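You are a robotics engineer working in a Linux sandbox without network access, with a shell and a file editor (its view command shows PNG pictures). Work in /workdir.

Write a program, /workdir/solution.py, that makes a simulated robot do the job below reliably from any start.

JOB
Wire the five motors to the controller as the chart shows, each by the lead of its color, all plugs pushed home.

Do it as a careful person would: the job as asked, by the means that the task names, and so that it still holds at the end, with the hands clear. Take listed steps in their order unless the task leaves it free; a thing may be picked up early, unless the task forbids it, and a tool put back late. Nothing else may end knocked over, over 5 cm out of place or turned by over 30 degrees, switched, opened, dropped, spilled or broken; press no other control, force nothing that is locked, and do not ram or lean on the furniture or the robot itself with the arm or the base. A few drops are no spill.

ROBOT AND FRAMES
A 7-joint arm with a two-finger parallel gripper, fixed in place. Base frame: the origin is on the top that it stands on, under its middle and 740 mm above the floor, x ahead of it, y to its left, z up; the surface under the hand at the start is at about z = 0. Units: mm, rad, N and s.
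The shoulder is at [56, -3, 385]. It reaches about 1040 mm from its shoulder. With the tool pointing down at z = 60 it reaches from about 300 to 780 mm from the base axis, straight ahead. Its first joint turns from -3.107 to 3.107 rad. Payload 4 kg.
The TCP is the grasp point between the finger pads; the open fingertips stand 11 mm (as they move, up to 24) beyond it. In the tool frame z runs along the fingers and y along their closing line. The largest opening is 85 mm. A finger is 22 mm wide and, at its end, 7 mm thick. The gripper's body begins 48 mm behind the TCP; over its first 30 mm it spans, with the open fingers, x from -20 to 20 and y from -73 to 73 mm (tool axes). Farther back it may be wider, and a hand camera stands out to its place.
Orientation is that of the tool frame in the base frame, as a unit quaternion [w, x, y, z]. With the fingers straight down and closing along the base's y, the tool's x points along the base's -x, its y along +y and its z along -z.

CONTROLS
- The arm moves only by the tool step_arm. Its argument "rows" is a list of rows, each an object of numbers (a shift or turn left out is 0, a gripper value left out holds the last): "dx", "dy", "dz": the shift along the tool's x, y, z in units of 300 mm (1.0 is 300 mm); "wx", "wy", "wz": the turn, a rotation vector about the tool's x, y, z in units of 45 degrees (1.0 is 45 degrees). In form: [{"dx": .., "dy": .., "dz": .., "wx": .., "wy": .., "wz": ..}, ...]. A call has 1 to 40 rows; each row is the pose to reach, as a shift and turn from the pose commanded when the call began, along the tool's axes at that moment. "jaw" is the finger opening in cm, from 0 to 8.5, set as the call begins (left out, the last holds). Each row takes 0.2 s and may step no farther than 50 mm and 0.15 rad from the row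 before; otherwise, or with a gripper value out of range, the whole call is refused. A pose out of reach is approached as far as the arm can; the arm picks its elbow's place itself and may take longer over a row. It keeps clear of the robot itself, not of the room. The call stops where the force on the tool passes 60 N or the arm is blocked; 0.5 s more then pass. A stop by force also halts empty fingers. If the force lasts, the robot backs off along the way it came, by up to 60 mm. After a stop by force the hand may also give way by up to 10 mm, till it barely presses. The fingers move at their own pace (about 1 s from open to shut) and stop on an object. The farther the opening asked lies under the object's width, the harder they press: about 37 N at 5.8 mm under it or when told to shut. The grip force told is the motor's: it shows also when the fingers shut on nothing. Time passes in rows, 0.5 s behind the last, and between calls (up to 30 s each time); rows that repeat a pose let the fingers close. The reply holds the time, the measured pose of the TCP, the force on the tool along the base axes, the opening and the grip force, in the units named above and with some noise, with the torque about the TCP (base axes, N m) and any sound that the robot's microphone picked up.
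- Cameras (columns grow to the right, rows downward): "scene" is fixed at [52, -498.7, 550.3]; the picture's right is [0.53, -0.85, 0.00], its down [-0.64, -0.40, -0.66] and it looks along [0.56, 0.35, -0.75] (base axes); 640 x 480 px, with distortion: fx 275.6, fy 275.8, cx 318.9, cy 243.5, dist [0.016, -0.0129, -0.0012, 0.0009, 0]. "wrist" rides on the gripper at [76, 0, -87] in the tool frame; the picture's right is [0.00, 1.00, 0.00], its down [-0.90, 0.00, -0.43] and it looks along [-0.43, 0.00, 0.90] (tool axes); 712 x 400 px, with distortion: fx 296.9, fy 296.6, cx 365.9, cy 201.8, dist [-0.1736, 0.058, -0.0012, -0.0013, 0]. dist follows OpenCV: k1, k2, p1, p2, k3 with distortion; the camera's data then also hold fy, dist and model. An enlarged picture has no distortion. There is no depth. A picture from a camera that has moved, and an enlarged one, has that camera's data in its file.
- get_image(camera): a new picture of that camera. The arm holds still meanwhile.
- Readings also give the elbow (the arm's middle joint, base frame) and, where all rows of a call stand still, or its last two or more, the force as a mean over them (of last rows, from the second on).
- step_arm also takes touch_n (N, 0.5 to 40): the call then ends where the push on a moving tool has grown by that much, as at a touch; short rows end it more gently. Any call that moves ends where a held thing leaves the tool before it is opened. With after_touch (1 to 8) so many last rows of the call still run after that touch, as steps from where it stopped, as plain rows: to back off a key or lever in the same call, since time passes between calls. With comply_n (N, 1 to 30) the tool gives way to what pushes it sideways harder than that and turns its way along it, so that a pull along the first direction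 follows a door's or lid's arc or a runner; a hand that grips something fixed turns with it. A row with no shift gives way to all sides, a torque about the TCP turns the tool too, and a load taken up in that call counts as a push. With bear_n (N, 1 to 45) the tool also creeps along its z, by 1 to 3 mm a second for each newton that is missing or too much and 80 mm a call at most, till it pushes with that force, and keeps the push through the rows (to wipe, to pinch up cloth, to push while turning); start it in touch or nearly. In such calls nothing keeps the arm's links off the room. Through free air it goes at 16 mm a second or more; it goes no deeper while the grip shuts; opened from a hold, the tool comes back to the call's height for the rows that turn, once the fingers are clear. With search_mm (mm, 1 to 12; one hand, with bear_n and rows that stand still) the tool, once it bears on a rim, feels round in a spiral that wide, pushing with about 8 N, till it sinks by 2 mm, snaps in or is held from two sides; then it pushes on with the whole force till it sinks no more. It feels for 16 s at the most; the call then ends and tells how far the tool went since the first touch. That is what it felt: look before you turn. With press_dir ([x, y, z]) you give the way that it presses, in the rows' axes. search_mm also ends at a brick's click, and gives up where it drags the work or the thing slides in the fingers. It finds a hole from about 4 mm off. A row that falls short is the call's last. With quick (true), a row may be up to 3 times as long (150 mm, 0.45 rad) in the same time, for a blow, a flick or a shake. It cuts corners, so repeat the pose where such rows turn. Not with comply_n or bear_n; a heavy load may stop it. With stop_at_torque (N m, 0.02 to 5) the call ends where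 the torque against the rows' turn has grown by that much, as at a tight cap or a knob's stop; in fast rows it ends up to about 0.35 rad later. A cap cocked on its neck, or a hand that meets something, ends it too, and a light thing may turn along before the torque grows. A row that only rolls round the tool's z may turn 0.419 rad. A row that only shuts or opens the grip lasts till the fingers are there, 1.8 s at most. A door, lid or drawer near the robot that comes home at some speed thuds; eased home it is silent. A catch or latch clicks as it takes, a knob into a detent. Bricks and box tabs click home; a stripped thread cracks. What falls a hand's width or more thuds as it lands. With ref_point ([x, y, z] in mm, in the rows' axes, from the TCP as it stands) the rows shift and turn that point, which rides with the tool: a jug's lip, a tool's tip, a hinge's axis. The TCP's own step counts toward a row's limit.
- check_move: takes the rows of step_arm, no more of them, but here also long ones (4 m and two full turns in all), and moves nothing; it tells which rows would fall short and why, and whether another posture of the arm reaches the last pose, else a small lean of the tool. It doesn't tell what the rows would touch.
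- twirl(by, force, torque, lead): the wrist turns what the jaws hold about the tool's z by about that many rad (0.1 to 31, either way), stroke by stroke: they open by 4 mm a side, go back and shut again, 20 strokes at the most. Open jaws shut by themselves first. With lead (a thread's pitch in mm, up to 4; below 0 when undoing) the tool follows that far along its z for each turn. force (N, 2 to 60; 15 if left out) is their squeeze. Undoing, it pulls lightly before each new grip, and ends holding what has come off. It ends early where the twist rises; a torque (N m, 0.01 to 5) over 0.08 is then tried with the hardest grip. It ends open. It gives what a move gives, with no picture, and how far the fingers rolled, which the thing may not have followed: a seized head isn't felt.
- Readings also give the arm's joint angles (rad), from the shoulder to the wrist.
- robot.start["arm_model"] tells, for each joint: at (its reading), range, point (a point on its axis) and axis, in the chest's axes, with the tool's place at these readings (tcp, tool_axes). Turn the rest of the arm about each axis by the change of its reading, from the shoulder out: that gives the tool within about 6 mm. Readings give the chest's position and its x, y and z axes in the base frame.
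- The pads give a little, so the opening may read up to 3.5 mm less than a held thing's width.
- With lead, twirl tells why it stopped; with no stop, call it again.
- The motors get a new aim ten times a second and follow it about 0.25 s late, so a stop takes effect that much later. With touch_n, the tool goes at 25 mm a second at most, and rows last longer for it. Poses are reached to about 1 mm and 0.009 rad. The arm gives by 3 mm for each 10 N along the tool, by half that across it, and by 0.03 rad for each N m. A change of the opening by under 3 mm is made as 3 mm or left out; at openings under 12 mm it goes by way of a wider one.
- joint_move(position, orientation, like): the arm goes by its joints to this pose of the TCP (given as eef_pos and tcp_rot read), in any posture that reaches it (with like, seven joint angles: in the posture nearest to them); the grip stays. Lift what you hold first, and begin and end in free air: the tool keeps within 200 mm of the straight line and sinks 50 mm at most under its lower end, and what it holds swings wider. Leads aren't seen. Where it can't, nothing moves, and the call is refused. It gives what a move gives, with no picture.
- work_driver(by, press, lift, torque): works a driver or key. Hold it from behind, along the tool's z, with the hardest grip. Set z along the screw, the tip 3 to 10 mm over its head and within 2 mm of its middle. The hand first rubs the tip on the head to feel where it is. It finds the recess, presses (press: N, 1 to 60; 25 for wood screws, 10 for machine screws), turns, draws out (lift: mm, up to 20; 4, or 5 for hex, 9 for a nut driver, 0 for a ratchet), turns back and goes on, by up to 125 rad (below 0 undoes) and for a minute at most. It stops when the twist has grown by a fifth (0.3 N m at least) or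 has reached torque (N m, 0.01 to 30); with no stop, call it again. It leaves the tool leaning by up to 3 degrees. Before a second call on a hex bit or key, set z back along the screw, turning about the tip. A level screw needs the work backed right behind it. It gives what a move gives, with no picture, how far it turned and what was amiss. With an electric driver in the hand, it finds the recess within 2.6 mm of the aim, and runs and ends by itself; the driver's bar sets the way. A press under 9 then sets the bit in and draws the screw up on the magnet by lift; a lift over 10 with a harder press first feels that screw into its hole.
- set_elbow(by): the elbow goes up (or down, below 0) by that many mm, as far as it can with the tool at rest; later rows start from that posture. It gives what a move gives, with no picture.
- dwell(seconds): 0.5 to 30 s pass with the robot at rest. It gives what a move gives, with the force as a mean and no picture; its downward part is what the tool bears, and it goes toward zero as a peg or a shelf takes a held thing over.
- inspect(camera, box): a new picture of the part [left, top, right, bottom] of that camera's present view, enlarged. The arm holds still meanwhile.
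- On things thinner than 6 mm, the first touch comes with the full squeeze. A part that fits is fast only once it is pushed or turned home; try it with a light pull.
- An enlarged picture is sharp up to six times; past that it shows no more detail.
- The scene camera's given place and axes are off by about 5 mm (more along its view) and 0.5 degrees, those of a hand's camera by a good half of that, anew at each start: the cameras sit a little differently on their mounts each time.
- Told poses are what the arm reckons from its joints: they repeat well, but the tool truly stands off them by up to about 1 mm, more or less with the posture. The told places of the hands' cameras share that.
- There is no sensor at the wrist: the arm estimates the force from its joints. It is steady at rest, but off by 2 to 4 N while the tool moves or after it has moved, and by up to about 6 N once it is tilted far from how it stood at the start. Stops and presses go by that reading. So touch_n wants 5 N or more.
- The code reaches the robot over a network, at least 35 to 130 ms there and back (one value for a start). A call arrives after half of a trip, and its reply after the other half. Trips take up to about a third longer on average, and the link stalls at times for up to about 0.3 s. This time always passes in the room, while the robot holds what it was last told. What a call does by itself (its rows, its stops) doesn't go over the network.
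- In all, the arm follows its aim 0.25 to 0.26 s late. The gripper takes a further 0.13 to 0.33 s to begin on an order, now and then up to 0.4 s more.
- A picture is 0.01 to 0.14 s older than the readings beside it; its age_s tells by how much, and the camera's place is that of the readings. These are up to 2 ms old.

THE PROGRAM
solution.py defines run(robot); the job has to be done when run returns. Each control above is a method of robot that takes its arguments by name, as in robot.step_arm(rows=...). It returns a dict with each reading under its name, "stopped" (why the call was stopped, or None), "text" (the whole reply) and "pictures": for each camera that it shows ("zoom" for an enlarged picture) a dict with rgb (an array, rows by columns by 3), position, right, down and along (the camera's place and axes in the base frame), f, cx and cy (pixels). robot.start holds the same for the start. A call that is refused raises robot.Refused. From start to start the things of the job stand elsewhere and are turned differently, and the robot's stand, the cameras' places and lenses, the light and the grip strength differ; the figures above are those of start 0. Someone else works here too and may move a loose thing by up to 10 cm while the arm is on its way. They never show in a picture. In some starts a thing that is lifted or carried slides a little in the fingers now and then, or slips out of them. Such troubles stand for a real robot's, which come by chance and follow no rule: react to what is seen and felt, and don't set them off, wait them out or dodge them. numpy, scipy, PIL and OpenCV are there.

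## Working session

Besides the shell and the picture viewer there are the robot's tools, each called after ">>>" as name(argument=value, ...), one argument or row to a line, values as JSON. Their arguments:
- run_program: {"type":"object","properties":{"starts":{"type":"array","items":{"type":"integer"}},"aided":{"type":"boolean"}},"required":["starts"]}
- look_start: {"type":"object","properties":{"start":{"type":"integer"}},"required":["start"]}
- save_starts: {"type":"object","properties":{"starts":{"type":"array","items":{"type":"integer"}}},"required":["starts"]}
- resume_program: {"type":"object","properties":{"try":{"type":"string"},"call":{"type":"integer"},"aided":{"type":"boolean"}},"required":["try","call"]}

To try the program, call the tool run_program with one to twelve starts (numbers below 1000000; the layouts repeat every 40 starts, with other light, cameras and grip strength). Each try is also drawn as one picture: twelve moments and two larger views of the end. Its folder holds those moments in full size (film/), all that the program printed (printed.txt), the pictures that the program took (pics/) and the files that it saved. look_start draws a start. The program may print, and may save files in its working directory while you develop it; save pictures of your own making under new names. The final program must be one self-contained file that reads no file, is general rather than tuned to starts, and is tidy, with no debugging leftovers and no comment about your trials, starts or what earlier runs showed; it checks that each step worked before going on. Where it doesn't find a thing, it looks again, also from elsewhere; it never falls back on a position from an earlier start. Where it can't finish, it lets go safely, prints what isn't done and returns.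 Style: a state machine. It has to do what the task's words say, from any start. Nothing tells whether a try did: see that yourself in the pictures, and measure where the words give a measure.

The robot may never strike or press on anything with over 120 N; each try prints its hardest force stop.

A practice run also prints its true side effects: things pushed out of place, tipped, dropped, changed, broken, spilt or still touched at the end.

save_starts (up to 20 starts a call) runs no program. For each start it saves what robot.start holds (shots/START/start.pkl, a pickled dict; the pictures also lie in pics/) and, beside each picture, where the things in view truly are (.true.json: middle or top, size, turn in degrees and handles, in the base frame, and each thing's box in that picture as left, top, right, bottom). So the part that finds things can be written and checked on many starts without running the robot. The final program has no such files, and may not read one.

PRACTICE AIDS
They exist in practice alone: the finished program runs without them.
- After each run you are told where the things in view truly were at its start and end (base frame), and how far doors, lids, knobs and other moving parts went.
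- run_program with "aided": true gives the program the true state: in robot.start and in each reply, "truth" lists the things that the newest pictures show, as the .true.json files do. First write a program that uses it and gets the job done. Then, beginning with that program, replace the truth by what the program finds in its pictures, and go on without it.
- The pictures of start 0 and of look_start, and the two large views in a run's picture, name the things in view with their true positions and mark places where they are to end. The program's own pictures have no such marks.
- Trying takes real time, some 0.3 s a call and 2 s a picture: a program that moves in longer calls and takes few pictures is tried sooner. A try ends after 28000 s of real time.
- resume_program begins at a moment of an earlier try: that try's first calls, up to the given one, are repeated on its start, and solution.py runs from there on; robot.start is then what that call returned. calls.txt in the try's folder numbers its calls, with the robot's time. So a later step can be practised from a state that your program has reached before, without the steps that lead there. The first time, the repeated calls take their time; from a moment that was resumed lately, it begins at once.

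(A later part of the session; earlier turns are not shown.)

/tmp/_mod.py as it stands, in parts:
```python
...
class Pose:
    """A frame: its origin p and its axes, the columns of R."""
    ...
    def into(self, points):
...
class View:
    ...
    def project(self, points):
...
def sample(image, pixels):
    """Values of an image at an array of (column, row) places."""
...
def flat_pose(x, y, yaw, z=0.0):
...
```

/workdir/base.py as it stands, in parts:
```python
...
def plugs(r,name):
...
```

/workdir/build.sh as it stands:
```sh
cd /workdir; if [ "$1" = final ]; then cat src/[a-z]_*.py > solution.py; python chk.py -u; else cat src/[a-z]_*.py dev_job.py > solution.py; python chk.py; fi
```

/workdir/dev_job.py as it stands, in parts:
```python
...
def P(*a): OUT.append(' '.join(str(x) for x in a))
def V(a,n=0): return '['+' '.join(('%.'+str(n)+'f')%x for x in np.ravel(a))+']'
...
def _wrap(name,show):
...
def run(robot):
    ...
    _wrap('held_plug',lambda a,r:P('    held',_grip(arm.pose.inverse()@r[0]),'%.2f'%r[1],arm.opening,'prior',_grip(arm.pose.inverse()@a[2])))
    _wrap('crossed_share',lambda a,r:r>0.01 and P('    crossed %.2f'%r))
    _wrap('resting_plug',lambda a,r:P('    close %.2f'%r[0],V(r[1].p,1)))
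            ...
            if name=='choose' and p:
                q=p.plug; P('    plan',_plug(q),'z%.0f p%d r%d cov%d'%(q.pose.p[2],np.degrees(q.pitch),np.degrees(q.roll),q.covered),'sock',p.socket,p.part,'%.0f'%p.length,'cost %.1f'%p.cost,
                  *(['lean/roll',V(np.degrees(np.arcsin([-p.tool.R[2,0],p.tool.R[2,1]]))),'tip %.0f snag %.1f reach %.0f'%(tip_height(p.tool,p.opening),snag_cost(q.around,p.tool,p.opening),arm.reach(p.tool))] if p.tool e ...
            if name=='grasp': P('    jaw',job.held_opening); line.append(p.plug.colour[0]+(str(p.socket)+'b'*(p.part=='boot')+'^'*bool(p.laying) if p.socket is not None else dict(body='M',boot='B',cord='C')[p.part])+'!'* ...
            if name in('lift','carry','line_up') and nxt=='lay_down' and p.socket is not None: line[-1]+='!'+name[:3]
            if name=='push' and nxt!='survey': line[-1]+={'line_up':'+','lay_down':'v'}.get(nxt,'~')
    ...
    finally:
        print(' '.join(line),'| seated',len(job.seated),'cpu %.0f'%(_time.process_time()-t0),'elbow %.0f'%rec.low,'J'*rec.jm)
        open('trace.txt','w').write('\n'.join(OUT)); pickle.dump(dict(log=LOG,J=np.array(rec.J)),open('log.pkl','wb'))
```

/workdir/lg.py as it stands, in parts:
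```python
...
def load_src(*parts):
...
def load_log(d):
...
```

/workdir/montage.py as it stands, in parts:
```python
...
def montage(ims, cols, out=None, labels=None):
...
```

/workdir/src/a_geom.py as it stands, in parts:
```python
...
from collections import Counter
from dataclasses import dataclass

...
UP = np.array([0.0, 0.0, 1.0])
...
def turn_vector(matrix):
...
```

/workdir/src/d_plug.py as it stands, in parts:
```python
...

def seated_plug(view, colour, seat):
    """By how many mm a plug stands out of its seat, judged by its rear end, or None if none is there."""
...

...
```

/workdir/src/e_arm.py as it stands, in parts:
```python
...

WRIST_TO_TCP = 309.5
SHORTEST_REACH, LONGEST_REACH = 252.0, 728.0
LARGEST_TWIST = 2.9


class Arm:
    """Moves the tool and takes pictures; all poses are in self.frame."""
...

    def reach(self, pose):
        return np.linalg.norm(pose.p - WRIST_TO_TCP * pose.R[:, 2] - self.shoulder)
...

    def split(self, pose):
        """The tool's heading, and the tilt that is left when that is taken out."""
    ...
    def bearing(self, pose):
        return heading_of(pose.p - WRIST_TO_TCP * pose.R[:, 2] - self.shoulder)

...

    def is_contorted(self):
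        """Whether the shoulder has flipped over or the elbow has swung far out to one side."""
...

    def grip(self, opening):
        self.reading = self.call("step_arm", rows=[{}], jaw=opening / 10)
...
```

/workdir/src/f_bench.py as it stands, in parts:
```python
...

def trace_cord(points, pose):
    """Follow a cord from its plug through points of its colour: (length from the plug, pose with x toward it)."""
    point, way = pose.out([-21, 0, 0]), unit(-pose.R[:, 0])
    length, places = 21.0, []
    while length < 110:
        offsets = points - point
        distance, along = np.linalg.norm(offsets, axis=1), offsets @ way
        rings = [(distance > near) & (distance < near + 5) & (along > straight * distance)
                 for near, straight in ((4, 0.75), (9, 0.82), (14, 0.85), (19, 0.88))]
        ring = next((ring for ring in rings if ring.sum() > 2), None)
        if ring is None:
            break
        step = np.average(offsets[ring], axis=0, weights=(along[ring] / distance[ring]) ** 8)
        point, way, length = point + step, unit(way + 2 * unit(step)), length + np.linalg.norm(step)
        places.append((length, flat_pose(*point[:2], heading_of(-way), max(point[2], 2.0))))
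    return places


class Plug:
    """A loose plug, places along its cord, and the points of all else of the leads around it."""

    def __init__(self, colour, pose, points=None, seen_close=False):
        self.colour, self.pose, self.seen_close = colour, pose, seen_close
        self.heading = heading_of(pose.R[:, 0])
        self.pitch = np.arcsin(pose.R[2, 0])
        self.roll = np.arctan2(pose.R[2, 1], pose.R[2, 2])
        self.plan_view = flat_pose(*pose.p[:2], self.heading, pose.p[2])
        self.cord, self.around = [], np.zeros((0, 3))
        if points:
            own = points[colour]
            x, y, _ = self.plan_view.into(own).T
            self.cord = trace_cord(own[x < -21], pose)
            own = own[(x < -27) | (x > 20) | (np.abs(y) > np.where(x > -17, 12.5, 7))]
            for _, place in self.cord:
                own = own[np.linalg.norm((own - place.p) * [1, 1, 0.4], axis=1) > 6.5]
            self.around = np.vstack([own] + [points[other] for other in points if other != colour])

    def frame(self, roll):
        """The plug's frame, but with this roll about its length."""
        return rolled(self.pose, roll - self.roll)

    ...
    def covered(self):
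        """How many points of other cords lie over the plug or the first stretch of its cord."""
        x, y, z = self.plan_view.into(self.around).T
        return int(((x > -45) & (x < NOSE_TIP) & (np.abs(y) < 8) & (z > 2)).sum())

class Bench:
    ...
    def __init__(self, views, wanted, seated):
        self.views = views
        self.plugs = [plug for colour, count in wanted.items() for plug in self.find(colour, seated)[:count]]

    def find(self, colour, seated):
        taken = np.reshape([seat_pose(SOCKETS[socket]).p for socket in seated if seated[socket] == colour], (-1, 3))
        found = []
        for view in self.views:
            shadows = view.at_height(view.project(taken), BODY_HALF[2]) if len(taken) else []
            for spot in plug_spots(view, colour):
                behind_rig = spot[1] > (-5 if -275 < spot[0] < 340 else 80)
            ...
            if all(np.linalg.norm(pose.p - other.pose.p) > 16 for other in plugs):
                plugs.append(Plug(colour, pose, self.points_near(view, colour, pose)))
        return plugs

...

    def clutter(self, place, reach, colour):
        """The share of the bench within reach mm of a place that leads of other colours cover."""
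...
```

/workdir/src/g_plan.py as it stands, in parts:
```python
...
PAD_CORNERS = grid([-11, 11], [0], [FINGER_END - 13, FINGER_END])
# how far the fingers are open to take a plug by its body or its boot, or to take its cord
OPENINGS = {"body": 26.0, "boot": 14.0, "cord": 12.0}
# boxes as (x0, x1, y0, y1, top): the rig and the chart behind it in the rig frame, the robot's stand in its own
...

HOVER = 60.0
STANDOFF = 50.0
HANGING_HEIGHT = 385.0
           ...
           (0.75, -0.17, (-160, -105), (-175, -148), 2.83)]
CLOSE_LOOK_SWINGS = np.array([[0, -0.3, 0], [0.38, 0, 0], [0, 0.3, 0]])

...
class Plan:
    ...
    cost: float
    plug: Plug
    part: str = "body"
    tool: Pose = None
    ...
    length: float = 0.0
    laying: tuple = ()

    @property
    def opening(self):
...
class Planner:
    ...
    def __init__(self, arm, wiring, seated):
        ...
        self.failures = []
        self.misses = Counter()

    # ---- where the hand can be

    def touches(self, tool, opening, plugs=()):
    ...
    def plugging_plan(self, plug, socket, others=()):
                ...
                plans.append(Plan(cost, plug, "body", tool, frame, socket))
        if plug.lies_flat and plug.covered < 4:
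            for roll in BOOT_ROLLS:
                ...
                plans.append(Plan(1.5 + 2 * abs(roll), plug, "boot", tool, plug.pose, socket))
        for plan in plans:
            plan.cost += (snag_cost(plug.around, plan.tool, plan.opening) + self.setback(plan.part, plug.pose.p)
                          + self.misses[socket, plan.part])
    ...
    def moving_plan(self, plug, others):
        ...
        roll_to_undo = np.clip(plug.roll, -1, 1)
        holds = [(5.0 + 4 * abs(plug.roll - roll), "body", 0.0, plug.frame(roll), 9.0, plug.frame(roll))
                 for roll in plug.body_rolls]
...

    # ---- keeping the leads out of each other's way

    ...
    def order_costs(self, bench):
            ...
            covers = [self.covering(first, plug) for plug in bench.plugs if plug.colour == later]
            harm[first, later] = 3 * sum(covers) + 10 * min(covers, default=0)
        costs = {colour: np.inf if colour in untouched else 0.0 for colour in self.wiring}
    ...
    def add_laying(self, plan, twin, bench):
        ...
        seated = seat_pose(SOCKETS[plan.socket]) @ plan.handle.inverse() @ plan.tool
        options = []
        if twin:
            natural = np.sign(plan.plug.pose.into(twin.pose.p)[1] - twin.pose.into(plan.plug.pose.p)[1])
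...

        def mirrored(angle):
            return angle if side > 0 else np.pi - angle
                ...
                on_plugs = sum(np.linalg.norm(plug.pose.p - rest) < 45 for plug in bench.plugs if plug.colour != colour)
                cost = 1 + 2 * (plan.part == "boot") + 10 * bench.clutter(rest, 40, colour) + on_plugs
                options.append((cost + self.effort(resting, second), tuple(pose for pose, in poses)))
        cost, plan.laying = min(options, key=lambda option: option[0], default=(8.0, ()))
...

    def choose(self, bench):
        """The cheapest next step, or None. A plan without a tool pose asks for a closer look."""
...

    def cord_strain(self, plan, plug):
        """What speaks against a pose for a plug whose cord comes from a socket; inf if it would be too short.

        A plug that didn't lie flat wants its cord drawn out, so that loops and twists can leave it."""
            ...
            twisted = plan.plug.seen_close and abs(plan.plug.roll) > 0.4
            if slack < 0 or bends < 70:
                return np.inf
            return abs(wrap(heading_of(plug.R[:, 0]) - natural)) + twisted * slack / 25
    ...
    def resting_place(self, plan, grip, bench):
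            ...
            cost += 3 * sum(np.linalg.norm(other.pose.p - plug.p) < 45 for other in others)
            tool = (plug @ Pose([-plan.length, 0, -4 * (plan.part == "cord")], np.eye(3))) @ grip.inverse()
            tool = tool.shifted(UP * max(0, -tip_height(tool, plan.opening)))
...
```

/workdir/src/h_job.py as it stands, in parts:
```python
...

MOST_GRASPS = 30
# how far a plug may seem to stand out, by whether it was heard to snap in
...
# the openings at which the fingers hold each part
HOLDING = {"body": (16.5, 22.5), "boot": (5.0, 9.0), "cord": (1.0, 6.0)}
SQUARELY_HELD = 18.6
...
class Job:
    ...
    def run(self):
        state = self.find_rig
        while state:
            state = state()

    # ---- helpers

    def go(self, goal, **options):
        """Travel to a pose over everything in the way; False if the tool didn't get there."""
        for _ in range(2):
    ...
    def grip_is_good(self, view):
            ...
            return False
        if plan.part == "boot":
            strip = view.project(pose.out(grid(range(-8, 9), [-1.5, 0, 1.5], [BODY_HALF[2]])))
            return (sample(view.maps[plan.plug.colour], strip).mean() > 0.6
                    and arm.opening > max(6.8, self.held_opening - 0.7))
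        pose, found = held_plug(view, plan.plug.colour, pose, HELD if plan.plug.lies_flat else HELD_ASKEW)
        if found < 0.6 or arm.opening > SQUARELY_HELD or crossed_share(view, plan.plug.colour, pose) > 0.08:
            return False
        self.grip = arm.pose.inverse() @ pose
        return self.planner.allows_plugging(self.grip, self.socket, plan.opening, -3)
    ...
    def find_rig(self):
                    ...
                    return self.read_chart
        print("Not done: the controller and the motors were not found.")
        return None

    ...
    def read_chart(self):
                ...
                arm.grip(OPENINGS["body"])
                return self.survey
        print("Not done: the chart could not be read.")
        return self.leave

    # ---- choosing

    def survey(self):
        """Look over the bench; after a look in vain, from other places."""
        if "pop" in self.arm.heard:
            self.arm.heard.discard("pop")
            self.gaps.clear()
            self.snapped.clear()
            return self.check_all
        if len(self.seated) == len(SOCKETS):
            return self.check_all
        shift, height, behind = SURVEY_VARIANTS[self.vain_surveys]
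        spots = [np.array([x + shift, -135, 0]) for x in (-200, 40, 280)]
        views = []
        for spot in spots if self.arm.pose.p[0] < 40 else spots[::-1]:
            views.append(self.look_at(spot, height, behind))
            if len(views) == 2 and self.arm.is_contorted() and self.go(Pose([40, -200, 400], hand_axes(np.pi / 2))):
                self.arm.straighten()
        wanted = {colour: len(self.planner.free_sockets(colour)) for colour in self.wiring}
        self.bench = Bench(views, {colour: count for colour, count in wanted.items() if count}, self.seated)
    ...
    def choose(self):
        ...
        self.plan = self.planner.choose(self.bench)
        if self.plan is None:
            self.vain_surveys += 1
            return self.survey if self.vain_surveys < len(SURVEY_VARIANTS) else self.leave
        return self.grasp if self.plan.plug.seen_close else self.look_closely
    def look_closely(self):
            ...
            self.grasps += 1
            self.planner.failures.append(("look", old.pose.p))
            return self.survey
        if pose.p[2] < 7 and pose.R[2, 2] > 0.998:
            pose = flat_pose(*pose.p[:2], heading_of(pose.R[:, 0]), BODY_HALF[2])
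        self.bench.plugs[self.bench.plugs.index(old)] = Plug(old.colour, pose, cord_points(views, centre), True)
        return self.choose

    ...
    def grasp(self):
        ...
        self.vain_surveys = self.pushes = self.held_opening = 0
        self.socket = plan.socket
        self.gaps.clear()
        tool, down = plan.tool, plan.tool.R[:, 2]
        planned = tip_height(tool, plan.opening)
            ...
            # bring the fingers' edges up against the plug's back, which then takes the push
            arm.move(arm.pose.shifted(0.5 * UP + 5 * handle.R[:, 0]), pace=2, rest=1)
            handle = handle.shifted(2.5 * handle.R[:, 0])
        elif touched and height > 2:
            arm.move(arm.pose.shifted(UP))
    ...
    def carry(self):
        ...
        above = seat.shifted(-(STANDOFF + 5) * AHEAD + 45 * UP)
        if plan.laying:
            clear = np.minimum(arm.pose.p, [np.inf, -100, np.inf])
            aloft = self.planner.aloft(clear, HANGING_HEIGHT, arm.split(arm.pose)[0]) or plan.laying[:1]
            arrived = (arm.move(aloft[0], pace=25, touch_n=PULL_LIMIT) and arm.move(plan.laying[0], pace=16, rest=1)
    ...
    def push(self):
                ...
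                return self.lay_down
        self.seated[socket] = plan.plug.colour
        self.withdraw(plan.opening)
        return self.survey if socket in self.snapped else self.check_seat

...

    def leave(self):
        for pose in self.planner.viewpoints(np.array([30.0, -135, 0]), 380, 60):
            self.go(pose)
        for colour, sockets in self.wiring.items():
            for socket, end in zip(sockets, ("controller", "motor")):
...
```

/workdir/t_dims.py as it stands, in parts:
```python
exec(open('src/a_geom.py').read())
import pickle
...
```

>>> resume_program(
  try="021_start15",
  call=78,
)

```text
start 15: the program ran to its end; ended at 141 s after 11 calls; force stops 0; side effects: none; picture: runs/023_start15/film.png
truly, at the start (base frame, mm): red motor lead middle [684.0, -189.0, 0.0]; red plug middle [693.0, -95.0, 6.0], turned -24.0 degrees; red plug middle [748.0, -120.0, 6.0], turned -24.0 degrees; green motor lead middle [474.0, -116.0, 3.0]; green plug middle [443.0, -28.0, 6.0], turned 0.0 degrees; green plug middle [503.0, -27.0, 6.0], turned 0.0 degrees; blue motor lead middle [877.0, -56.0, 3.0]; blue plug middle [822.0, 20.0, 6.0], turned 17.0 degrees; blue plug middle [879.0, 38.0, 6.0], turned 17.0 degrees; yellow motor lead middle [343.0, -184.0, 1.0]; yellow plug middle [297.0, -102.0, 6.0], turned 11.0 degrees; yellow plug middle [356.0, -91.0, 6.0], turned 11.0 degrees; orange motor lead middle [654.0, -51.0, 3.0]; orange plug middle [595.0, 9.0, 6.0], turned 38.0 degrees; orange plug middle [642.0, 46.0, 6.0], turned 38.0 degrees
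truly, at the end (base frame, mm): red motor lead middle [684.0, -189.0, 0.0]; red plug middle [693.0, -95.0, 6.0], turned -24.0 degrees; red plug middle [748.0, -120.0, 6.0], turned -24.0 degrees; green motor lead middle [480.0, -41.0, 17.0]; green plug middle [425.0, 41.0, 34.0], turned 0.0 degrees; green plug middle [532.0, 52.0, 34.0], turned -1.0 degrees; blue motor lead middle [877.0, -56.0, 3.0]; blue plug middle [822.0, 20.0, 6.0], turned 17.0 degrees; blue plug middle [879.0, 38.0, 6.0], turned 17.0 degrees; yellow motor lead middle [343.0, -184.0, 1.0]; yellow plug middle [297.0, -102.0, 6.0], turned 11.0 degrees; yellow plug middle [356.0, -91.0, 6.0], turned 11.0 degrees; orange motor lead middle [654.0, -51.0, 3.0]; orange plug middle [595.0, 9.0, 6.0], turned 38.0 degrees; orange plug middle [642.0, 46.0, 6.0], turned 38.0 degrees; wiring chart middle [510.0, 301.0, 133.0], turned 8.0 degrees
start t 122.7 [-1.13 0.64 -1.29 2.13 0.77 0.97 -2.16] [157 -226 726] [370.7 -75.7 243.2] 
elbow 10 t 123.7 [-1.11 0.61 -1.25 2.12 0.73 0.95 -2.12] [155 -216 733] [370.8 -77.1 243.0] 
elbow 30 t 125.0 [-1.02 0.48 -1.04 2.13 0.57 0.84 -1.93] [153 -167 760] [370.8 -77.0 243.0] 
elbow 100 t 126.9 [-0.63 0.32 -0.48 2.14 0.22 0.73 -1.55] [160 -81 785] [370.7 -76.9 243.0] 
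elbow 300 t 127.8 [-0.64 0.32 -0.48 2.14 0.22 0.73 -1.55] [160 -81 785] [370.7 -76.9 242.9] 
elbow -60 t 130.2 [-1.13 0.64 -1.28 2.12 0.76 0.97 -2.15] [156 -225 727] [371.0 -76.6 242.9] 
elbow 300 t 132.3 [-0.73 0.34 -0.61 2.13 0.29 0.74 -1.63] [158 -97 783] [370.9 -76.6 243.1] 
 position: [-0.1, -0.2, 384.7] | chest axes: [[1.0, 0.0, 0.0], [0.0, 1.0, 0.0], [0.0, 0.0, 1.0]]
joint t 134.1 [-0.41 0.29 -0.21 2.15 0.09 0.72 -1.41] [165 -52 789] [370.7 -77.0 242.9] 
elbow t 136.3 [-0.98 0.46 -0.98 2.13 0.52 0.82 -1.88] [153 -155 765] [370.8 -77.3 242.9] 
joint t 138.9 [-0.47 0.30 -0.27 2.14 0.12 0.73 -1.44] [165 -60 788] [370.8 -77.6 242.9] 
elbow t 141.1 [-0.98 0.45 -0.96 2.12 0.51 0.82 -1.86] [154 -153 765] [370.8 -77.8 242.8]
```

```bash
cd /workdir && cat > t_boot.py <<'E'
from vw import *
import glob
G=load_src('a','b','c','d'); globals().update({k:v for k,v in G.items() if k[0]!='_'})
ims=[];lab=[]
for d in sorted(sum((glob.glob('runs/%s*'%a) for a in sys.argv[1:]),[])):
    L=load_log(d[5:])['log']; T=open(d+'/trace.txt').read()
    for i,e in enumerate(L):
        if e['tag'] in('lift','line_up') and e['jaw']<10 and e['socket'] is not None:
            v=view_of(G,e); tool=Pose(*e['tool']); pose=tool@Pose(*e['grip'])
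            xs,ys=np.meshgrid(np.arange(-40,30,0.2),np.arange(-8,8,0.2),indexing='ij')
            # the strip seen through the gap: centred on the tool's middle plane
            mid=pose.into(tool.out(tool.into(pose.out([10,0,6]))*[1,0,1]))[1]
            im=sample(v.rgb,v.project(pose.out(np.stack([xs,ys+mid,0*xs+6],-1))))[::-1,::-1,::-1].copy()
            for x in (12,-12): cv2.line(im,(0,int((30-x)*5)),(12,int((30-x)*5)),(0,255,255),1)
            ims.append(im); lab.append('%s:%d'%(d[14:],i))
print(len(ims)); montage(ims[:66],22,'v/w.png',lab[:66])
E
python t_boot.py 018 021
```

```text
64
```

View /workdir/v/w.png

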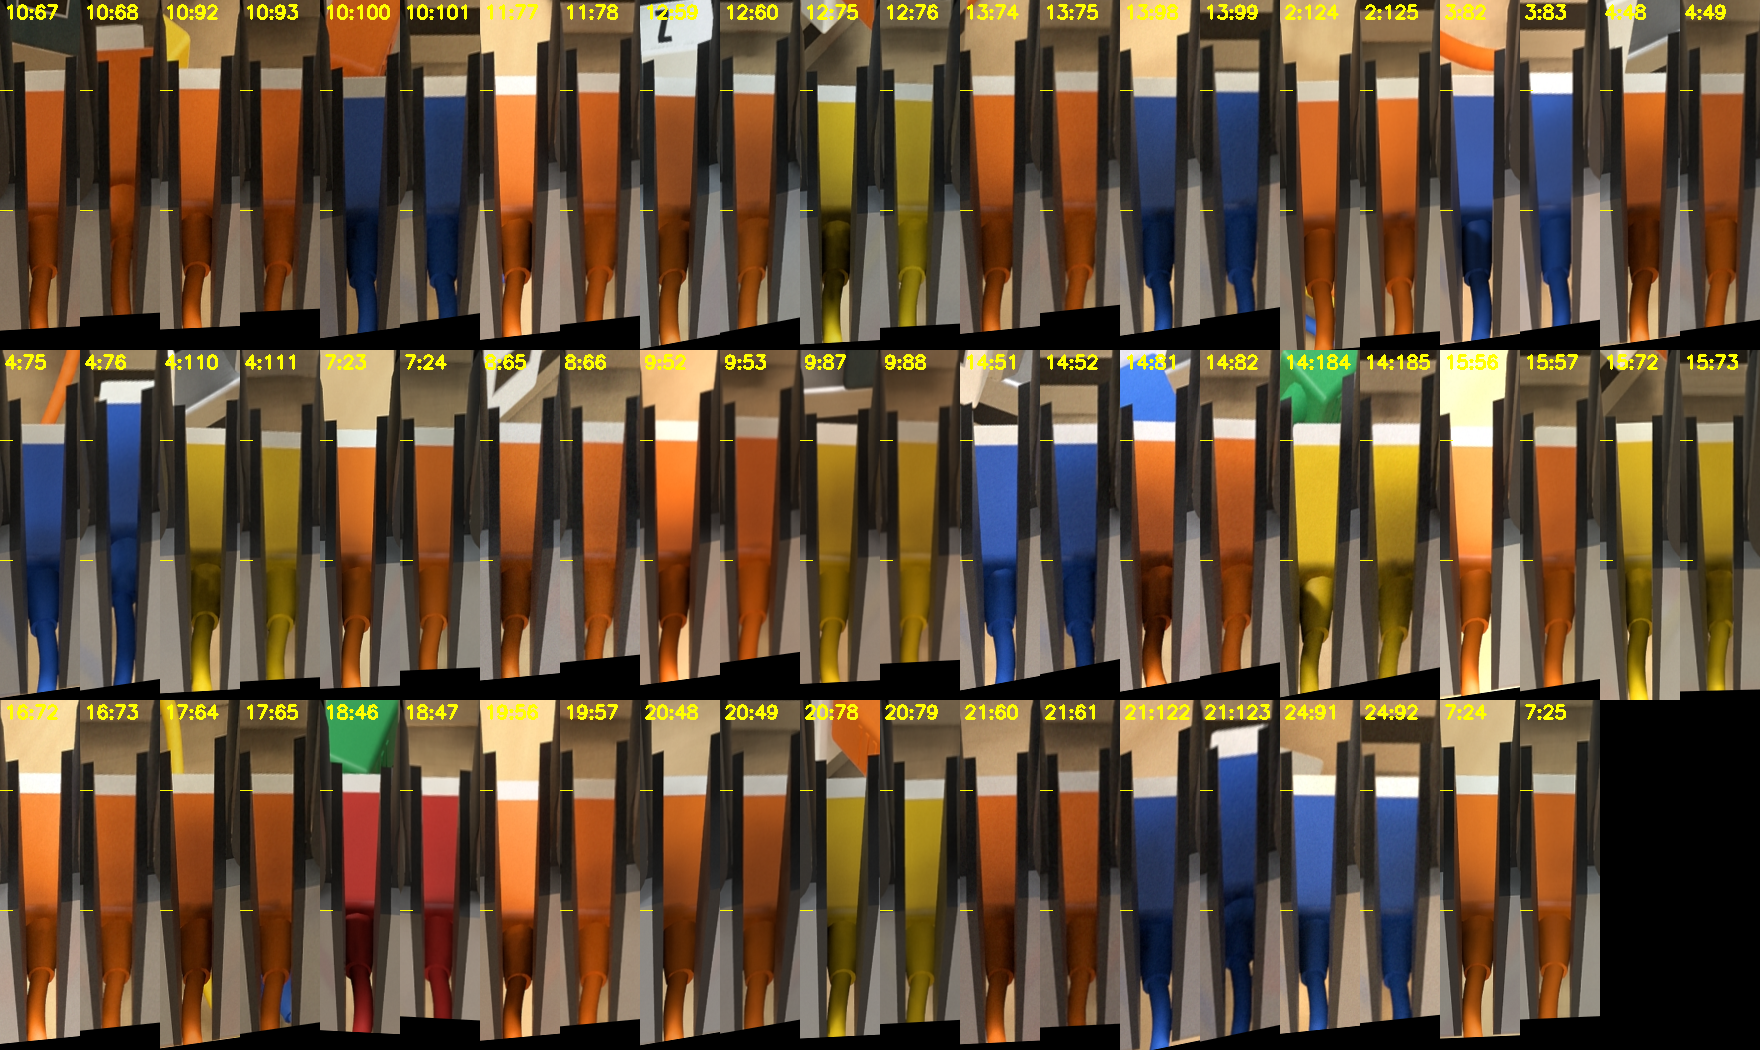

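```bash
cd /workdir && cat > ed.py <<'E'
def sub(f,*pairs):
    f='/workdir/'+(f if '/' in f or f.startswith('dev') else 'src/'+f); s=open(f).read()
    for a,b in zip(pairs[::2],pairs[1::2]):
        if isinstance(a,tuple):
            i=s.index(a[0]); j=s.index(a[1],i) if a[1] else len(s); s=s[:i]+b+s[j:]
        else:
            assert s.count(a)==1,(f,s.count(a),a[:80]); s=s.replace(a,b)
    open(f,'w').write(s)
E
python - <<'E'
from ed import sub
sub('e_arm.py',
'''WRIST_TO_TCP = 309.5
''','''UPPER_ARM, FOREARM, WRIST_TO_TCP = 421.0, 314.5, 309.5
''',
'''LARGEST_TWIST = 2.9
''','''LARGEST_TWIST = 2.9
# with the upper arm any steeper than this, the elbow tends to swing out to one side
LEAST_SLANT = 0.1
''',
('    def reach(self, pose):','    def split('),
'''    def wrist(self, pose):
        """The wrist's place as seen from the shoulder."""
        return pose.p - WRIST_TO_TCP * pose.R[:, 2] - self.shoulder

    def bends(self, pose):
        """The upper arm's slant and the elbow's bend in this pose, with the elbow up."""
        wrist = self.wrist(pose)
        reach = np.linalg.norm(wrist)
        cosines = [wrist[2] / reach, (UPPER_ARM ** 2 + reach ** 2 - FOREARM ** 2) / (2 * UPPER_ARM * reach),
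                   (reach ** 2 - UPPER_ARM ** 2 - FOREARM ** 2) / (2 * UPPER_ARM * FOREARM)]
        slant, inner, elbow = np.arccos(np.clip(cosines, -1, 1))
        return slant - inner, elbow

    def can_reach(self, pose, margin=0.0):
        return (SHORTEST_REACH + margin <= np.linalg.norm(self.wrist(pose)) <= LONGEST_REACH - margin
                and self.bends(pose)[0] > LEAST_SLANT)

''',
'''        return heading_of(pose.p - WRIST_TO_TCP * pose.R[:, 2] - self.shoulder)''','''        return heading_of(self.wrist(pose))''',
('    def is_contorted(self):','    def grip('),
'''    def plain_posture(self):
        """About the joints' angles for the present pose, with the elbow up and the wrist straight."""
        slant, elbow = self.bends(self.pose)
        bearing = wrap(self.bearing(self.pose) + heading_of(self.frame.R[:, 0]))
        return np.array([bearing, slant, 0, elbow, 0, np.pi - slant - elbow, self.twist(self.pose)])

    def contortion(self):
        """By how many rad the shoulder, the elbow's swing or the forearm's roll has left the plain posture."""
        return np.abs(self.plain_posture() - self.reading["joint angles"])[[0, 2, 4]].max()

    def straighten(self):
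        try:
            self.reading = self.call("joint_move", position=self.reading["eef_pos"],
                                     orientation=self.reading["tcp_rot"], like=self.plain_posture().tolist())
        except self.robot.Refused:
            self.reading = self.call("set_elbow", by=300)

''')

sub('d_plug.py',
'''def seated_plug(view, colour, seat):''',
'''def boot_held_plug(view, colour, guess, tool):
    """The pose of a plug held by its boot, from its front edge as it shows between the fingers; None if it has slid."""
    corner = [BODY_HALF[0] - 0.8, 0, BODY_HALF[2]]
    across = np.arange(-2.5, 2.6, 0.5)
    points = guess.into(tool.out(tool.into(guess.out(corner)) * [1, 0, 1])) * [0, 1, 0] + corner + grid([0], across, [0])
    pixels = view.project(guess.out(points))
    per_mm = view.project(guess.out(points + [1, 0, 0])) - pixels
    edges, weights = find_edges(view, colour, pixels, unit(per_mm), np.zeros(len(points), bool),
                                3.5 * np.linalg.norm(per_mm[0]))
    ahead = ((edges - pixels) * per_mm).sum(1) / (per_mm ** 2).sum(1)
    slope, offset = np.polyfit(across, ahead, 1)
    if weights.mean() < 0.6 or abs(offset) > 3.5 or np.std(ahead - slope * across) > 0.4:
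        return None
    # an edge that seems farther ahead stands higher; small offsets come from play along the boot
    roll, rise = (value - np.clip(value, -play, play) for value, play in ((slope / 1.1, 0.04), (offset / 1.1, 0.6)))
    return guess.turned(guess.R @ [roll, -rise / 27, 0], guess.out([-15, 0, 0]))


def seated_plug(view, colour, seat):''')

sub('f_bench.py',
('def trace_cord(points, pose):','    def frame(self, roll):'),
'''def trace_cord(points, pose):
    """Follow a cord from its plug through points of its colour: (length from the plug, pose with x toward it)."""
    point, way = pose.out([-21, 0, 0]), unit(-pose.R[:, 0])
    length, places = 21.0, []
    while length < CORD_LENGTH - 20:
        offsets = points - point
        distance, along = np.linalg.norm(offsets, axis=1), offsets @ way
        rings = [(distance > near) & (distance < near + 5) & (along > straight * distance)
                 for near, straight in ((4, 0.75), (9, 0.82), (14, 0.85), (19, 0.88))]
        ring = next((ring for ring in rings if ring.sum() > 2), None)
        if ring is None:
            break
        step = np.average(offsets[ring], axis=0, weights=(along[ring] / distance[ring]) ** 8)
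        point, way, length = point + step, unit(way + 2 * unit(step)), length + np.linalg.norm(step)
        places.append((length, flat_pose(*point[:2], heading_of(-way), max(point[2], 2.0))))
    return places


def end_of_lead(points, pose):
    """1 if a plug is the right end of its lead's bow, as seen from behind it, -1 if the left, 0 if that isn't plain."""
    places = trace_cord(points, flat_pose(*pose.p[:2], heading_of(pose.R[:, 0]), 2.0))
    turning = wrap(np.diff([heading_of(place.R[:, 0]) for _, place in places])).sum()
    return -np.sign(turning) if abs(turning) > 1.5 and places[-1][0] > 180 else 0


class Plug:
    """A loose plug, places along its cord, and the points of all else of the leads around it."""

    def __init__(self, colour, pose, points=None, seen_close=False, end=0):
        self.colour, self.pose, self.seen_close, self.end = colour, pose, seen_close, end
        self.heading = heading_of(pose.R[:, 0])
        self.pitch = np.arcsin(pose.R[2, 0])
        self.roll = np.arctan2(pose.R[2, 1], pose.R[2, 2])
        self.plan_view = flat_pose(*pose.p[:2], self.heading, pose.p[2])
        self.cord, self.around = [], np.zeros((0, 3))
        if points:
            own = points[colour]
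            x, y, _ = self.plan_view.into(own).T
            self.cord = [(length, place) for length, place in trace_cord(own[x < -21], pose) if length < 115]
            own = own[(x < -27) | (x > 20) | (np.abs(y) > np.where(x > -17, 12.5, 7))]
            for _, place in self.cord:
                own = own[np.linalg.norm((own - place.p) * [1, 1, 0.4], axis=1) > 6.5]
            self.around = np.vstack([own] + [points[other] for other in points if other != colour])

''',
'''        x, y, z = self.plan_view.into(self.around).T
        return int(''','''        x, y, z = self.frame(0).into(self.around).T
        return int(''',
'''        self.views = views
        self.plugs =''','''        self.views = views
        cells = grid(np.arange(-480, 540, 1.5), np.arange(-330, 80, 1.5), [2.0])
        pixels = [view.project(cells) for view in views]
        nearest = np.argmin([np.linalg.norm(cells - view.pose.p, axis=1) + 1e4 * ~view.inside(places)
                             for view, places in zip(views, pixels)], axis=0)
        self.points = {colour: cells[np.choose(nearest, [sample(view.maps[colour], places) > 0.5
                                                         for view, places in zip(views, pixels)])]
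                       for colour in LEAD_COLOURS}
        self.plugs =''',
'''                plugs.append(Plug(colour, pose, self.points_near(view, colour, pose)))
''','''                end = end_of_lead(self.points[colour], pose)
                plugs.append(Plug(colour, pose, self.points_near(view, colour, pose), end=end))
''',
'''    def clutter(self''','''    def stretches(self, colour):
        """Places where the lead's cord runs straight, as poses with x along it."""
        points, places = self.points[colour], []
        for point in points:
            if all(np.linalg.norm(point - place.p) > 14 for place in places):
                near = points[np.linalg.norm(points - point, axis=1) < 12]
                _, spread, ways = np.linalg.svd(near - near.mean(0))
                if len(near) > 14 and spread[1] < 0.25 * spread[0]:
                    places.append(flat_pose(*near.mean(0)[:2], heading_of(ways[0]) % np.pi, 2.0))
        return places

    def clutter(self''')

sub('g_plan.py',
'''OPENINGS = {"body": 26.0, "boot": 14.0, "cord": 12.0}''','''OPENINGS = {"body": 26.0, "boot": 14.0, "cord": 12.0, "bow": 20.0}''',
'''# how far the fingers are open to take a plug by its body or its boot, or to take its cord''',
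'''# how far the fingers are open to take a plug by its body or its boot, the cord next to it, or the cord's bow''',
'''CLOSE_LOOK_SWINGS = ''','''# the costs of laying a plug down elsewhere, and of hauling at a lead's bow or unplugging it to begin anew
MOVING_COST, LAST_RESORT_COST = 5.0, 8.5
CLOSE_LOOK_SWINGS = ''',
'''    laying: tuple = ()
''','''    laying: tuple = ()
    last_resort: bool = False
''',
'''        self.misses = Counter()
''','''        self.misses = Counter()
        self.fumbles = Counter()
        self.layings_used = Counter()
''',
('        if plug.lies_flat and plug.covered < 4:','        for plan in plans:\n            plan.cost += (snag'),
'''        for roll in BOOT_ROLLS if plug.covered < 10 and abs(plug.pitch) < 0.45 else ():
            tool = grasp_pose(plug.pose, hand_axes(0, 0, roll), OPENINGS["boot"], BOOT_FRONT, 9)
            cost = 1.5 + 2 * abs(roll) + 4 * abs(plug.pitch) + 2 * abs(plug.roll) + plug.covered / 8
            if bite(rolled(plug.pose, roll), tool) > 1.2 and tool.R[2, 2] < -0.75:
                plans.append(Plan(cost, plug, "boot", tool, plug.pose, socket))
''',
('        holds = [(5.0 + 4','    # ---- keeping the leads'),
'''        holds = [(4 * abs(plug.roll - roll), "body", 0.0, plug.frame(roll), 9.0, plug.frame(roll))
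                 for roll in plug.body_rolls]
        holds += [(0.5 + 3 * abs(roll - roll_to_undo / 2), "boot", 0.0, plug.frame(roll), BOOT_FRONT + 1,
                   plug.frame(roll_to_undo)) for roll in {0, roll_to_undo / 2}]
        holds += [(1.5 + length / 50, "cord", length, place, 11.0, place) for length, place in plug.cord if length > 36]
        plans = []
        for base, part, length, frame, front, handle in holds:
            for (flip, lean, roll), depth in itertools.product(MOVING_GRIPS, (9, 3.5)):
                tool = grasp_pose(frame, hand_axes(flip, lean, roll), OPENINGS[part], front, depth)
                cost = (base + abs(lean) + 4 * abs(roll) + max(0, 2 - bite(frame, tool)) + self.setback(part, handle.p)
                        + (depth < 5) * (0.8 + 3 * abs(lean)) + snag_cost(plug.around, tool, OPENINGS[part]))
                plans.append(Plan(MOVING_COST + cost, plug, part, tool, handle, None, length))
        return cheapest(plans, lambda plan: self.allows_grasp(plan.tool, plan.opening, others))

    def hauling_plan(self, colour, bench):
        """The best way to take a loose lead by its bow, far from the middle of the bench, or None."""
        others = np.vstack([points for other, points in bench.points.items() if other != colour])
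        plans = []
        for place in bench.stretches(colour):
            near = others[np.linalg.norm(others - place.p, axis=1) < 30]
            base = (self.setback("bow", place.p) + len(near) / 15
                    + max(0, 4 - np.linalg.norm(place.p - BENCH_MIDDLE) / 100))
            for flip, lean, roll in MOVING_GRIPS:
                tool = grasp_pose(place, hand_axes(flip, lean, roll), OPENINGS["bow"], 11.0, 9)
                plans.append(Plan(base + abs(lean) + 12 * abs(roll), Plug(colour, place, seen_close=True), "bow", tool, place))
        return cheapest(plans, lambda plan: self.allows_grasp(plan.tool, plan.opening, bench.plugs))

    def last_resort(self, colour, bench):
        """For a lead whose loose plugs can't be used: haul it to a better place or, if it is begun, unplug it."""
        if len(self.free_sockets(colour)) == 2:
            plan = self.hauling_plan(colour, bench)
        else:
            socket = next(socket for socket in self.wiring[colour] if socket in self.seated)
            del self.seated[socket]
            plan = self.plugging_plan(Plug(colour, seat_pose(SOCKETS[socket]), seen_close=True), socket)
            if plan:
                self.add_laying(plan, None, bench)
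            self.seated[socket] = colour
        return plan and replace(plan, cost=LAST_RESORT_COST, last_resort=True)

''',
('        options = []\n        if twin:','        def mirrored'),
'''        end, options = plan.plug.end, []
        plan.cost += 5 * (end == -side)
        if (twin and end == side and side * (mouth[0] - twin.pose.p[0]) > 35 and self.arm.turns_directly(plan.tool, seated)
                and np.linalg.norm(twin.pose.p - mouth) < 230 and np.linalg.norm(plan.plug.pose.p - mouth) < 180):
            options.append((self.effort(twin, second), ()))

''',
'''                cost = 1 + 2 * (plan.part == "boot") + 10 * bench.clutter(rest, 40, colour) + on_plugs
''','''                cost = (1 + 2 * (plan.part == "boot") + 10 * bench.clutter(rest, 40, colour) + on_plugs
                        + 2 * self.layings_used[plan.socket, tuple(poses[0][0].p)])
''',
('    def choose(self, bench):','    def cord_strain('),
'''    def plans_for(self, plug, bench, ceiling):
        """What can be done with a plug for less than a ceiling. A plan without a tool pose asks for a closer look."""
        others = [other for other in bench.plugs if other is not plug]
        twin = next((other for other in others if other.colour == plug.colour), None)
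        free = self.free_sockets(plug.colour)
        plans = list(filter(None, (self.plugging_plan(plug, socket, others) for socket in free)))
        handy = [plan for plan in plans if plan.cost < MOVING_COST and (
            len(free) == 1 or plug.end * (SOCKETS[plan.socket, 0] - SOCKETS[free, 0].mean()) >= 0)]
        for plan in plans:
            if len(free) == 2 and plan.cost < ceiling:
                self.add_laying(plan, twin, bench)
        extra = FIRST_PLUG_COST * (len(free) == 2) + self.fumbles[plug.colour]
        if not handy and MOVING_COST + extra < ceiling:
            move = self.moving_plan(plug, others) if plug.seen_close else Plan(MOVING_COST + 1, plug)
            plans += [replace(move, cost=move.cost + extra)] if move else []
        return [replace(plan, cost=plan.cost + self.setback("look", plug.pose.p)) for plan in plans]

    def choose(self, bench):
        """The cheapest next step, or None."""
        order, best = self.order_costs(bench), Plan(np.inf)
        for colour in sorted(filter(self.free_sockets, order), key=order.get):
            plans = []
            ceiling = best.cost - order[colour]
            for plug in bench.plugs:
                if plug.colour == colour and ceiling > 0:
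                    plans += self.plans_for(plug, bench, ceiling)
                    ceiling = min([ceiling] + [plan.cost for plan in plans])
            extra = FIRST_PLUG_COST * (len(self.free_sockets(colour)) == 2)
            resort = LAST_RESORT_COST + 2 * extra < ceiling and self.last_resort(colour, bench)
            plans += [replace(resort, cost=resort.cost + 2 * extra)] if resort else []
            best = cheapest([best] + [replace(plan, cost=plan.cost + order[colour]) for plan in plans])
        return best if best.plug else None

''',
'''    plug: Plug
    part''','''    plug: Plug = None
    part''',
'''MOVING_COST, LAST_RESORT_COST = 5.0, 8.5
''','''MOVING_COST, LAST_RESORT_COST = 5.0, 8.5
# about what laying the rest of the lead adds to the cost of its first plug
FIRST_PLUG_COST = 3.0
''',
'''            if slack < 0 or bends < 70:
''','''            toward = np.sign(SOCKETS[self.free_sockets(plan.plug.colour)[0], 0] - anchor.p[0])
            if slack < 0 or bends < 70 or toward * x < 30:
''',
'''        """What speaks against a pose for a plug whose cord comes from a socket; inf if it would be too short.
''','''        """What speaks against a pose for a plug whose cord comes from a socket; inf if it would be taut or looped.
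''',
'''-4 * (plan.part == "cord")]''','''-4 * (plan.part in ("cord", "bow"))]''',
'''HOVER = 60.0
''','''BENCH_MIDDLE = np.array([30.0, -135.0, 0.0])
HOVER = 60.0
''',
'harm[first, later] = 3 * sum(covers) + 10 * min(covers, default=0)','harm[first, later] = 4 * sum(covers) + 14 * min(covers, default=0)',
)
sub('a_geom.py','from dataclasses import dataclass','from dataclasses import dataclass, replace')

sub('h_job.py',
'MOST_GRASPS = 30','MOST_GRASPS = 40',
'"cord": (1.0, 6.0)}','"cord": (1.0, 6.0), "bow": (1.0, 6.0)}',
'''        while state:
            state = state()
''','''        while state:
            try:
                state = state()
            except self.robot.Refused as refusal:
                print(f"The robot refused a call: {refusal}")
                state = self.report if state in (self.let_go, self.leave) else self.let_go
''',
('        if plan.part == "boot":\n            strip','        pose, found = held_plug'),
'''        if plan.part == "boot":
            pose = boot_held_plug(view, plan.plug.colour, pose, arm.pose)
            if pose is None or arm.opening < max(6.8, self.held_opening - 0.7):
                return False
        else:
''',
('        pose, found = held_plug','        self.grip = arm.pose.inverse() @ pose'),
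'''            pose, found = held_plug(view, plan.plug.colour, pose, HELD if plan.plug.lies_flat else HELD_ASKEW)
            if found < 0.6 or arm.opening > SQUARELY_HELD or crossed_share(view, plan.plug.colour, pose) > 0.08:
                return False
''',
'''            if len(views) == 2 and self.arm.is_contorted() and self.go(Pose([40, -200, 400], hand_axes(np.pi / 2))):
                self.arm.straighten()
''','''            if len(views) == 2 and self.arm.contortion() > 0.35:
                if self.arm.contortion() < 1.5 or self.go(Pose([40, -200, 400], hand_axes(np.pi / 2))):
                    self.arm.straighten()
''',
'''        if self.plan is None:
            self.vain_surveys += 1
''','''        if self.plan is None or self.plan.last_resort and self.vain_surveys < 2:
            self.vain_surveys += 1
''',
'''            self.planner.failures.append(("look", old.pose.p))
''','''            self.planner.failures.append(("look", old.pose.p))
            self.planner.fumbles[old.colour] += 1
''',
'''        self.bench.plugs[self.bench.plugs.index(old)] = Plug(old.colour, pose, cord_points(views, centre), True)
''','''        plugs = self.bench.plugs
        plugs[plugs.index(old)] = Plug(old.colour, pose, cord_points(views, centre), True, old.end)
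''',
'''        self.socket = plan.socket
        self.gaps.clear()
''','''        self.planner.fumbles[plan.plug.colour] = 0 if plan.last_resort else self.planner.fumbles[plan.plug.colour] + 1
        self.socket = plan.socket
        self.gaps.clear()
''',
'''            arm.move(arm.pose.shifted(0.5 * UP + 5 * handle.R[:, 0]), pace=2, rest=1)
            handle = handle.shifted(2.5 * handle.R[:, 0])
''','''            ahead, yields = plan.plug.plan_view.R[:, 0], 2.5 * (plan.socket not in self.seated)
            arm.move(arm.pose.shifted(0.5 * UP + (2.5 + yields) * ahead), pace=2, rest=1)
            handle = handle.shifted(yields * ahead)
''',
'''            return self.survey
        return self.lift

''','''            return self.survey
        return self.unplug if plan.socket in self.seated else self.lift

    def unplug(self):
        """Pull a lead's one plug straight out, so that the lead can be laid down anew."""
        arm = self.arm
        pulled = arm.move(arm.pose.shifted(-20 * AHEAD), pace=3, rest=1, touch_n=48)
        if not (pulled and self.is_holding()):
            arm.move(self.plan.tool)
            self.withdraw(self.plan.opening)
            return self.check_seat
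        del self.seated[self.socket]
        self.snapped.discard(self.socket)
        arm.heard.discard("pop")
        arm.move(arm.pose.shifted(-30 * AHEAD), pace=10)
        return self.carry

''',
'''        if plan.laying:
            clear''','''        if plan.laying:
            self.planner.layings_used[self.socket, tuple(plan.laying[0].p)] += 1
            clear''',
'''        self.seated[socket] = plan.plug.colour
        self.withdraw''','''        self.seated[socket] = plan.plug.colour
        self.planner.fumbles[plan.plug.colour] = 0
        self.withdraw''',
('    def leave(self):','        for colour, sockets in self.wiring.items():'),
'''    # ---- ending

    def let_go(self):
        """Set down whatever is in the fingers, right where they are."""
        arm = self.arm
        if arm.reading["grasp_force"] > 5:
            arm.move(arm.pose.shifted(-UP * tip_height(arm.pose, arm.opening)), pace=5, touch_n=6)
        self.withdraw(max(arm.opening, OPENINGS["body"]) - 1)
        return self.leave if self.wiring else self.report

    def leave(self):
        for pose in self.planner.viewpoints(BENCH_MIDDLE, 380, 60):
            self.go(pose)
        return self.report

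    def report(self):
        if not self.wiring:
            print("Not done: no lead is plugged in.")
''',
'''print("Not done: the controller and the motors were not found.")
        return None''','''print("The controller and the motors were not found.")
        return self.report''',
'print("Not done: the chart could not be read.")','print("The chart could not be read.")',
)
sub('dev_job.py',"arm.reach(p.tool)","np.linalg.norm(arm.wrist(p.tool))",
"dict(body='M',boot='B',cord='C')[p.part])+'!'*(nxt!='lift'))","dict(body='M',boot='B',cord='C',bow='H')[p.part])+'U'*(nxt=='unplug')+'!'*(nxt not in('lift','unplug')))",
"'cost %.1f'%p.cost,","'cost %.1f'%p.cost+' end%d'%q.end*(len(job.planner.free_sockets(q.colour))==2)+' RESORT'*p.last_resort,",
"    _wrap('crossed_share'","""    _wrap('boot_held_plug',lambda a,r:P('    boot',None if r is None else V(np.degrees(turn_vector(a[2].R.T@r.R))[:2],1),arm.opening))
    _wrap('crossed_share'""",
"'elbow %.0f'%rec.low,'J'*rec.jm)","'elbow %.0f'%rec.low,'J%d'%rec.jm,'short %d'%sum('SHORT' in l for l in OUT))",
"if name in('lift','carry','line_up')","if name=='unplug' and nxt!='carry': line[-1]+='!unp'\n            if name in('lift','carry','line_up')")
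E
sh build.sh; cat t_p.py
```

```text
ok 1894 lines
from vw import *
import time
G=load_src('a','b','c','d','e','f','g','h'); globals().update({k:v for k,v in G.items() if k[0]!='_'})
class R: pass
def job_at(run,i):
    e=load_log(run_dir(run))['log'][i]; r=R(); r.start=pickle.load(open('shots/0/start.pkl','rb')); job=Job(r); arm=job.arm
    arm.frame=Pose(*e['frame']); arm.shoulder_in_base=arm.frame.out(e['shoulder']); job.seated.update(e['seated']); job.wiring.update({c:(k,5+k) for k,c in enumerate(("red","green","blue","yellow","orange"))})
    return job
def show(p): 
    if not p: return print(None)
    print('cost %.1f'%p.cost,p.part,'%.0f'%p.length,p.socket,'lean/roll',np.degrees(np.arcsin([-p.tool.R[2,0],p.tool.R[2,1]])).round(),'tip %.1f'%tip_height(p.tool,p.opening),'bite %.1f'%bite(p.handle,p.tool),(p.tool.inverse()@p.handle).p.round(1))
if __name__=='__main__':
  for run,i,free in [('018_start7',52,2),('018_start7',66,2),('018_start7',72,2),('018_start7',78,2),('018_start2',129,4),('018_start2',135,4),('018_start2',141,4),('018_start2',147,4),('018_start5',81,2),('018_start5',117,2),('018_start8',33,0),('018_start2',9,1)]:
    job=job_at(run,i); L=load_log(run_dir(run))['log']; vs=[view_of(G,L[k]) for k in (i,i+1,i+2)]; c=L[i]['colour']
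    f,pose=resting_plug(vs,c,L[i]['spot']); plug=Plug(c,pose,cord_points(vs,pose.p),True); t=time.time()
    print(run,i,pose.p.round(),np.degrees([plug.pitch,plug.roll]).round(),'cord',len(plug.cord)); show(job.planner.plugging_plan(plug,free)); show(job.planner.moving_plan(plug,[])); print('   %.1fs'%(time.time()-t))
```

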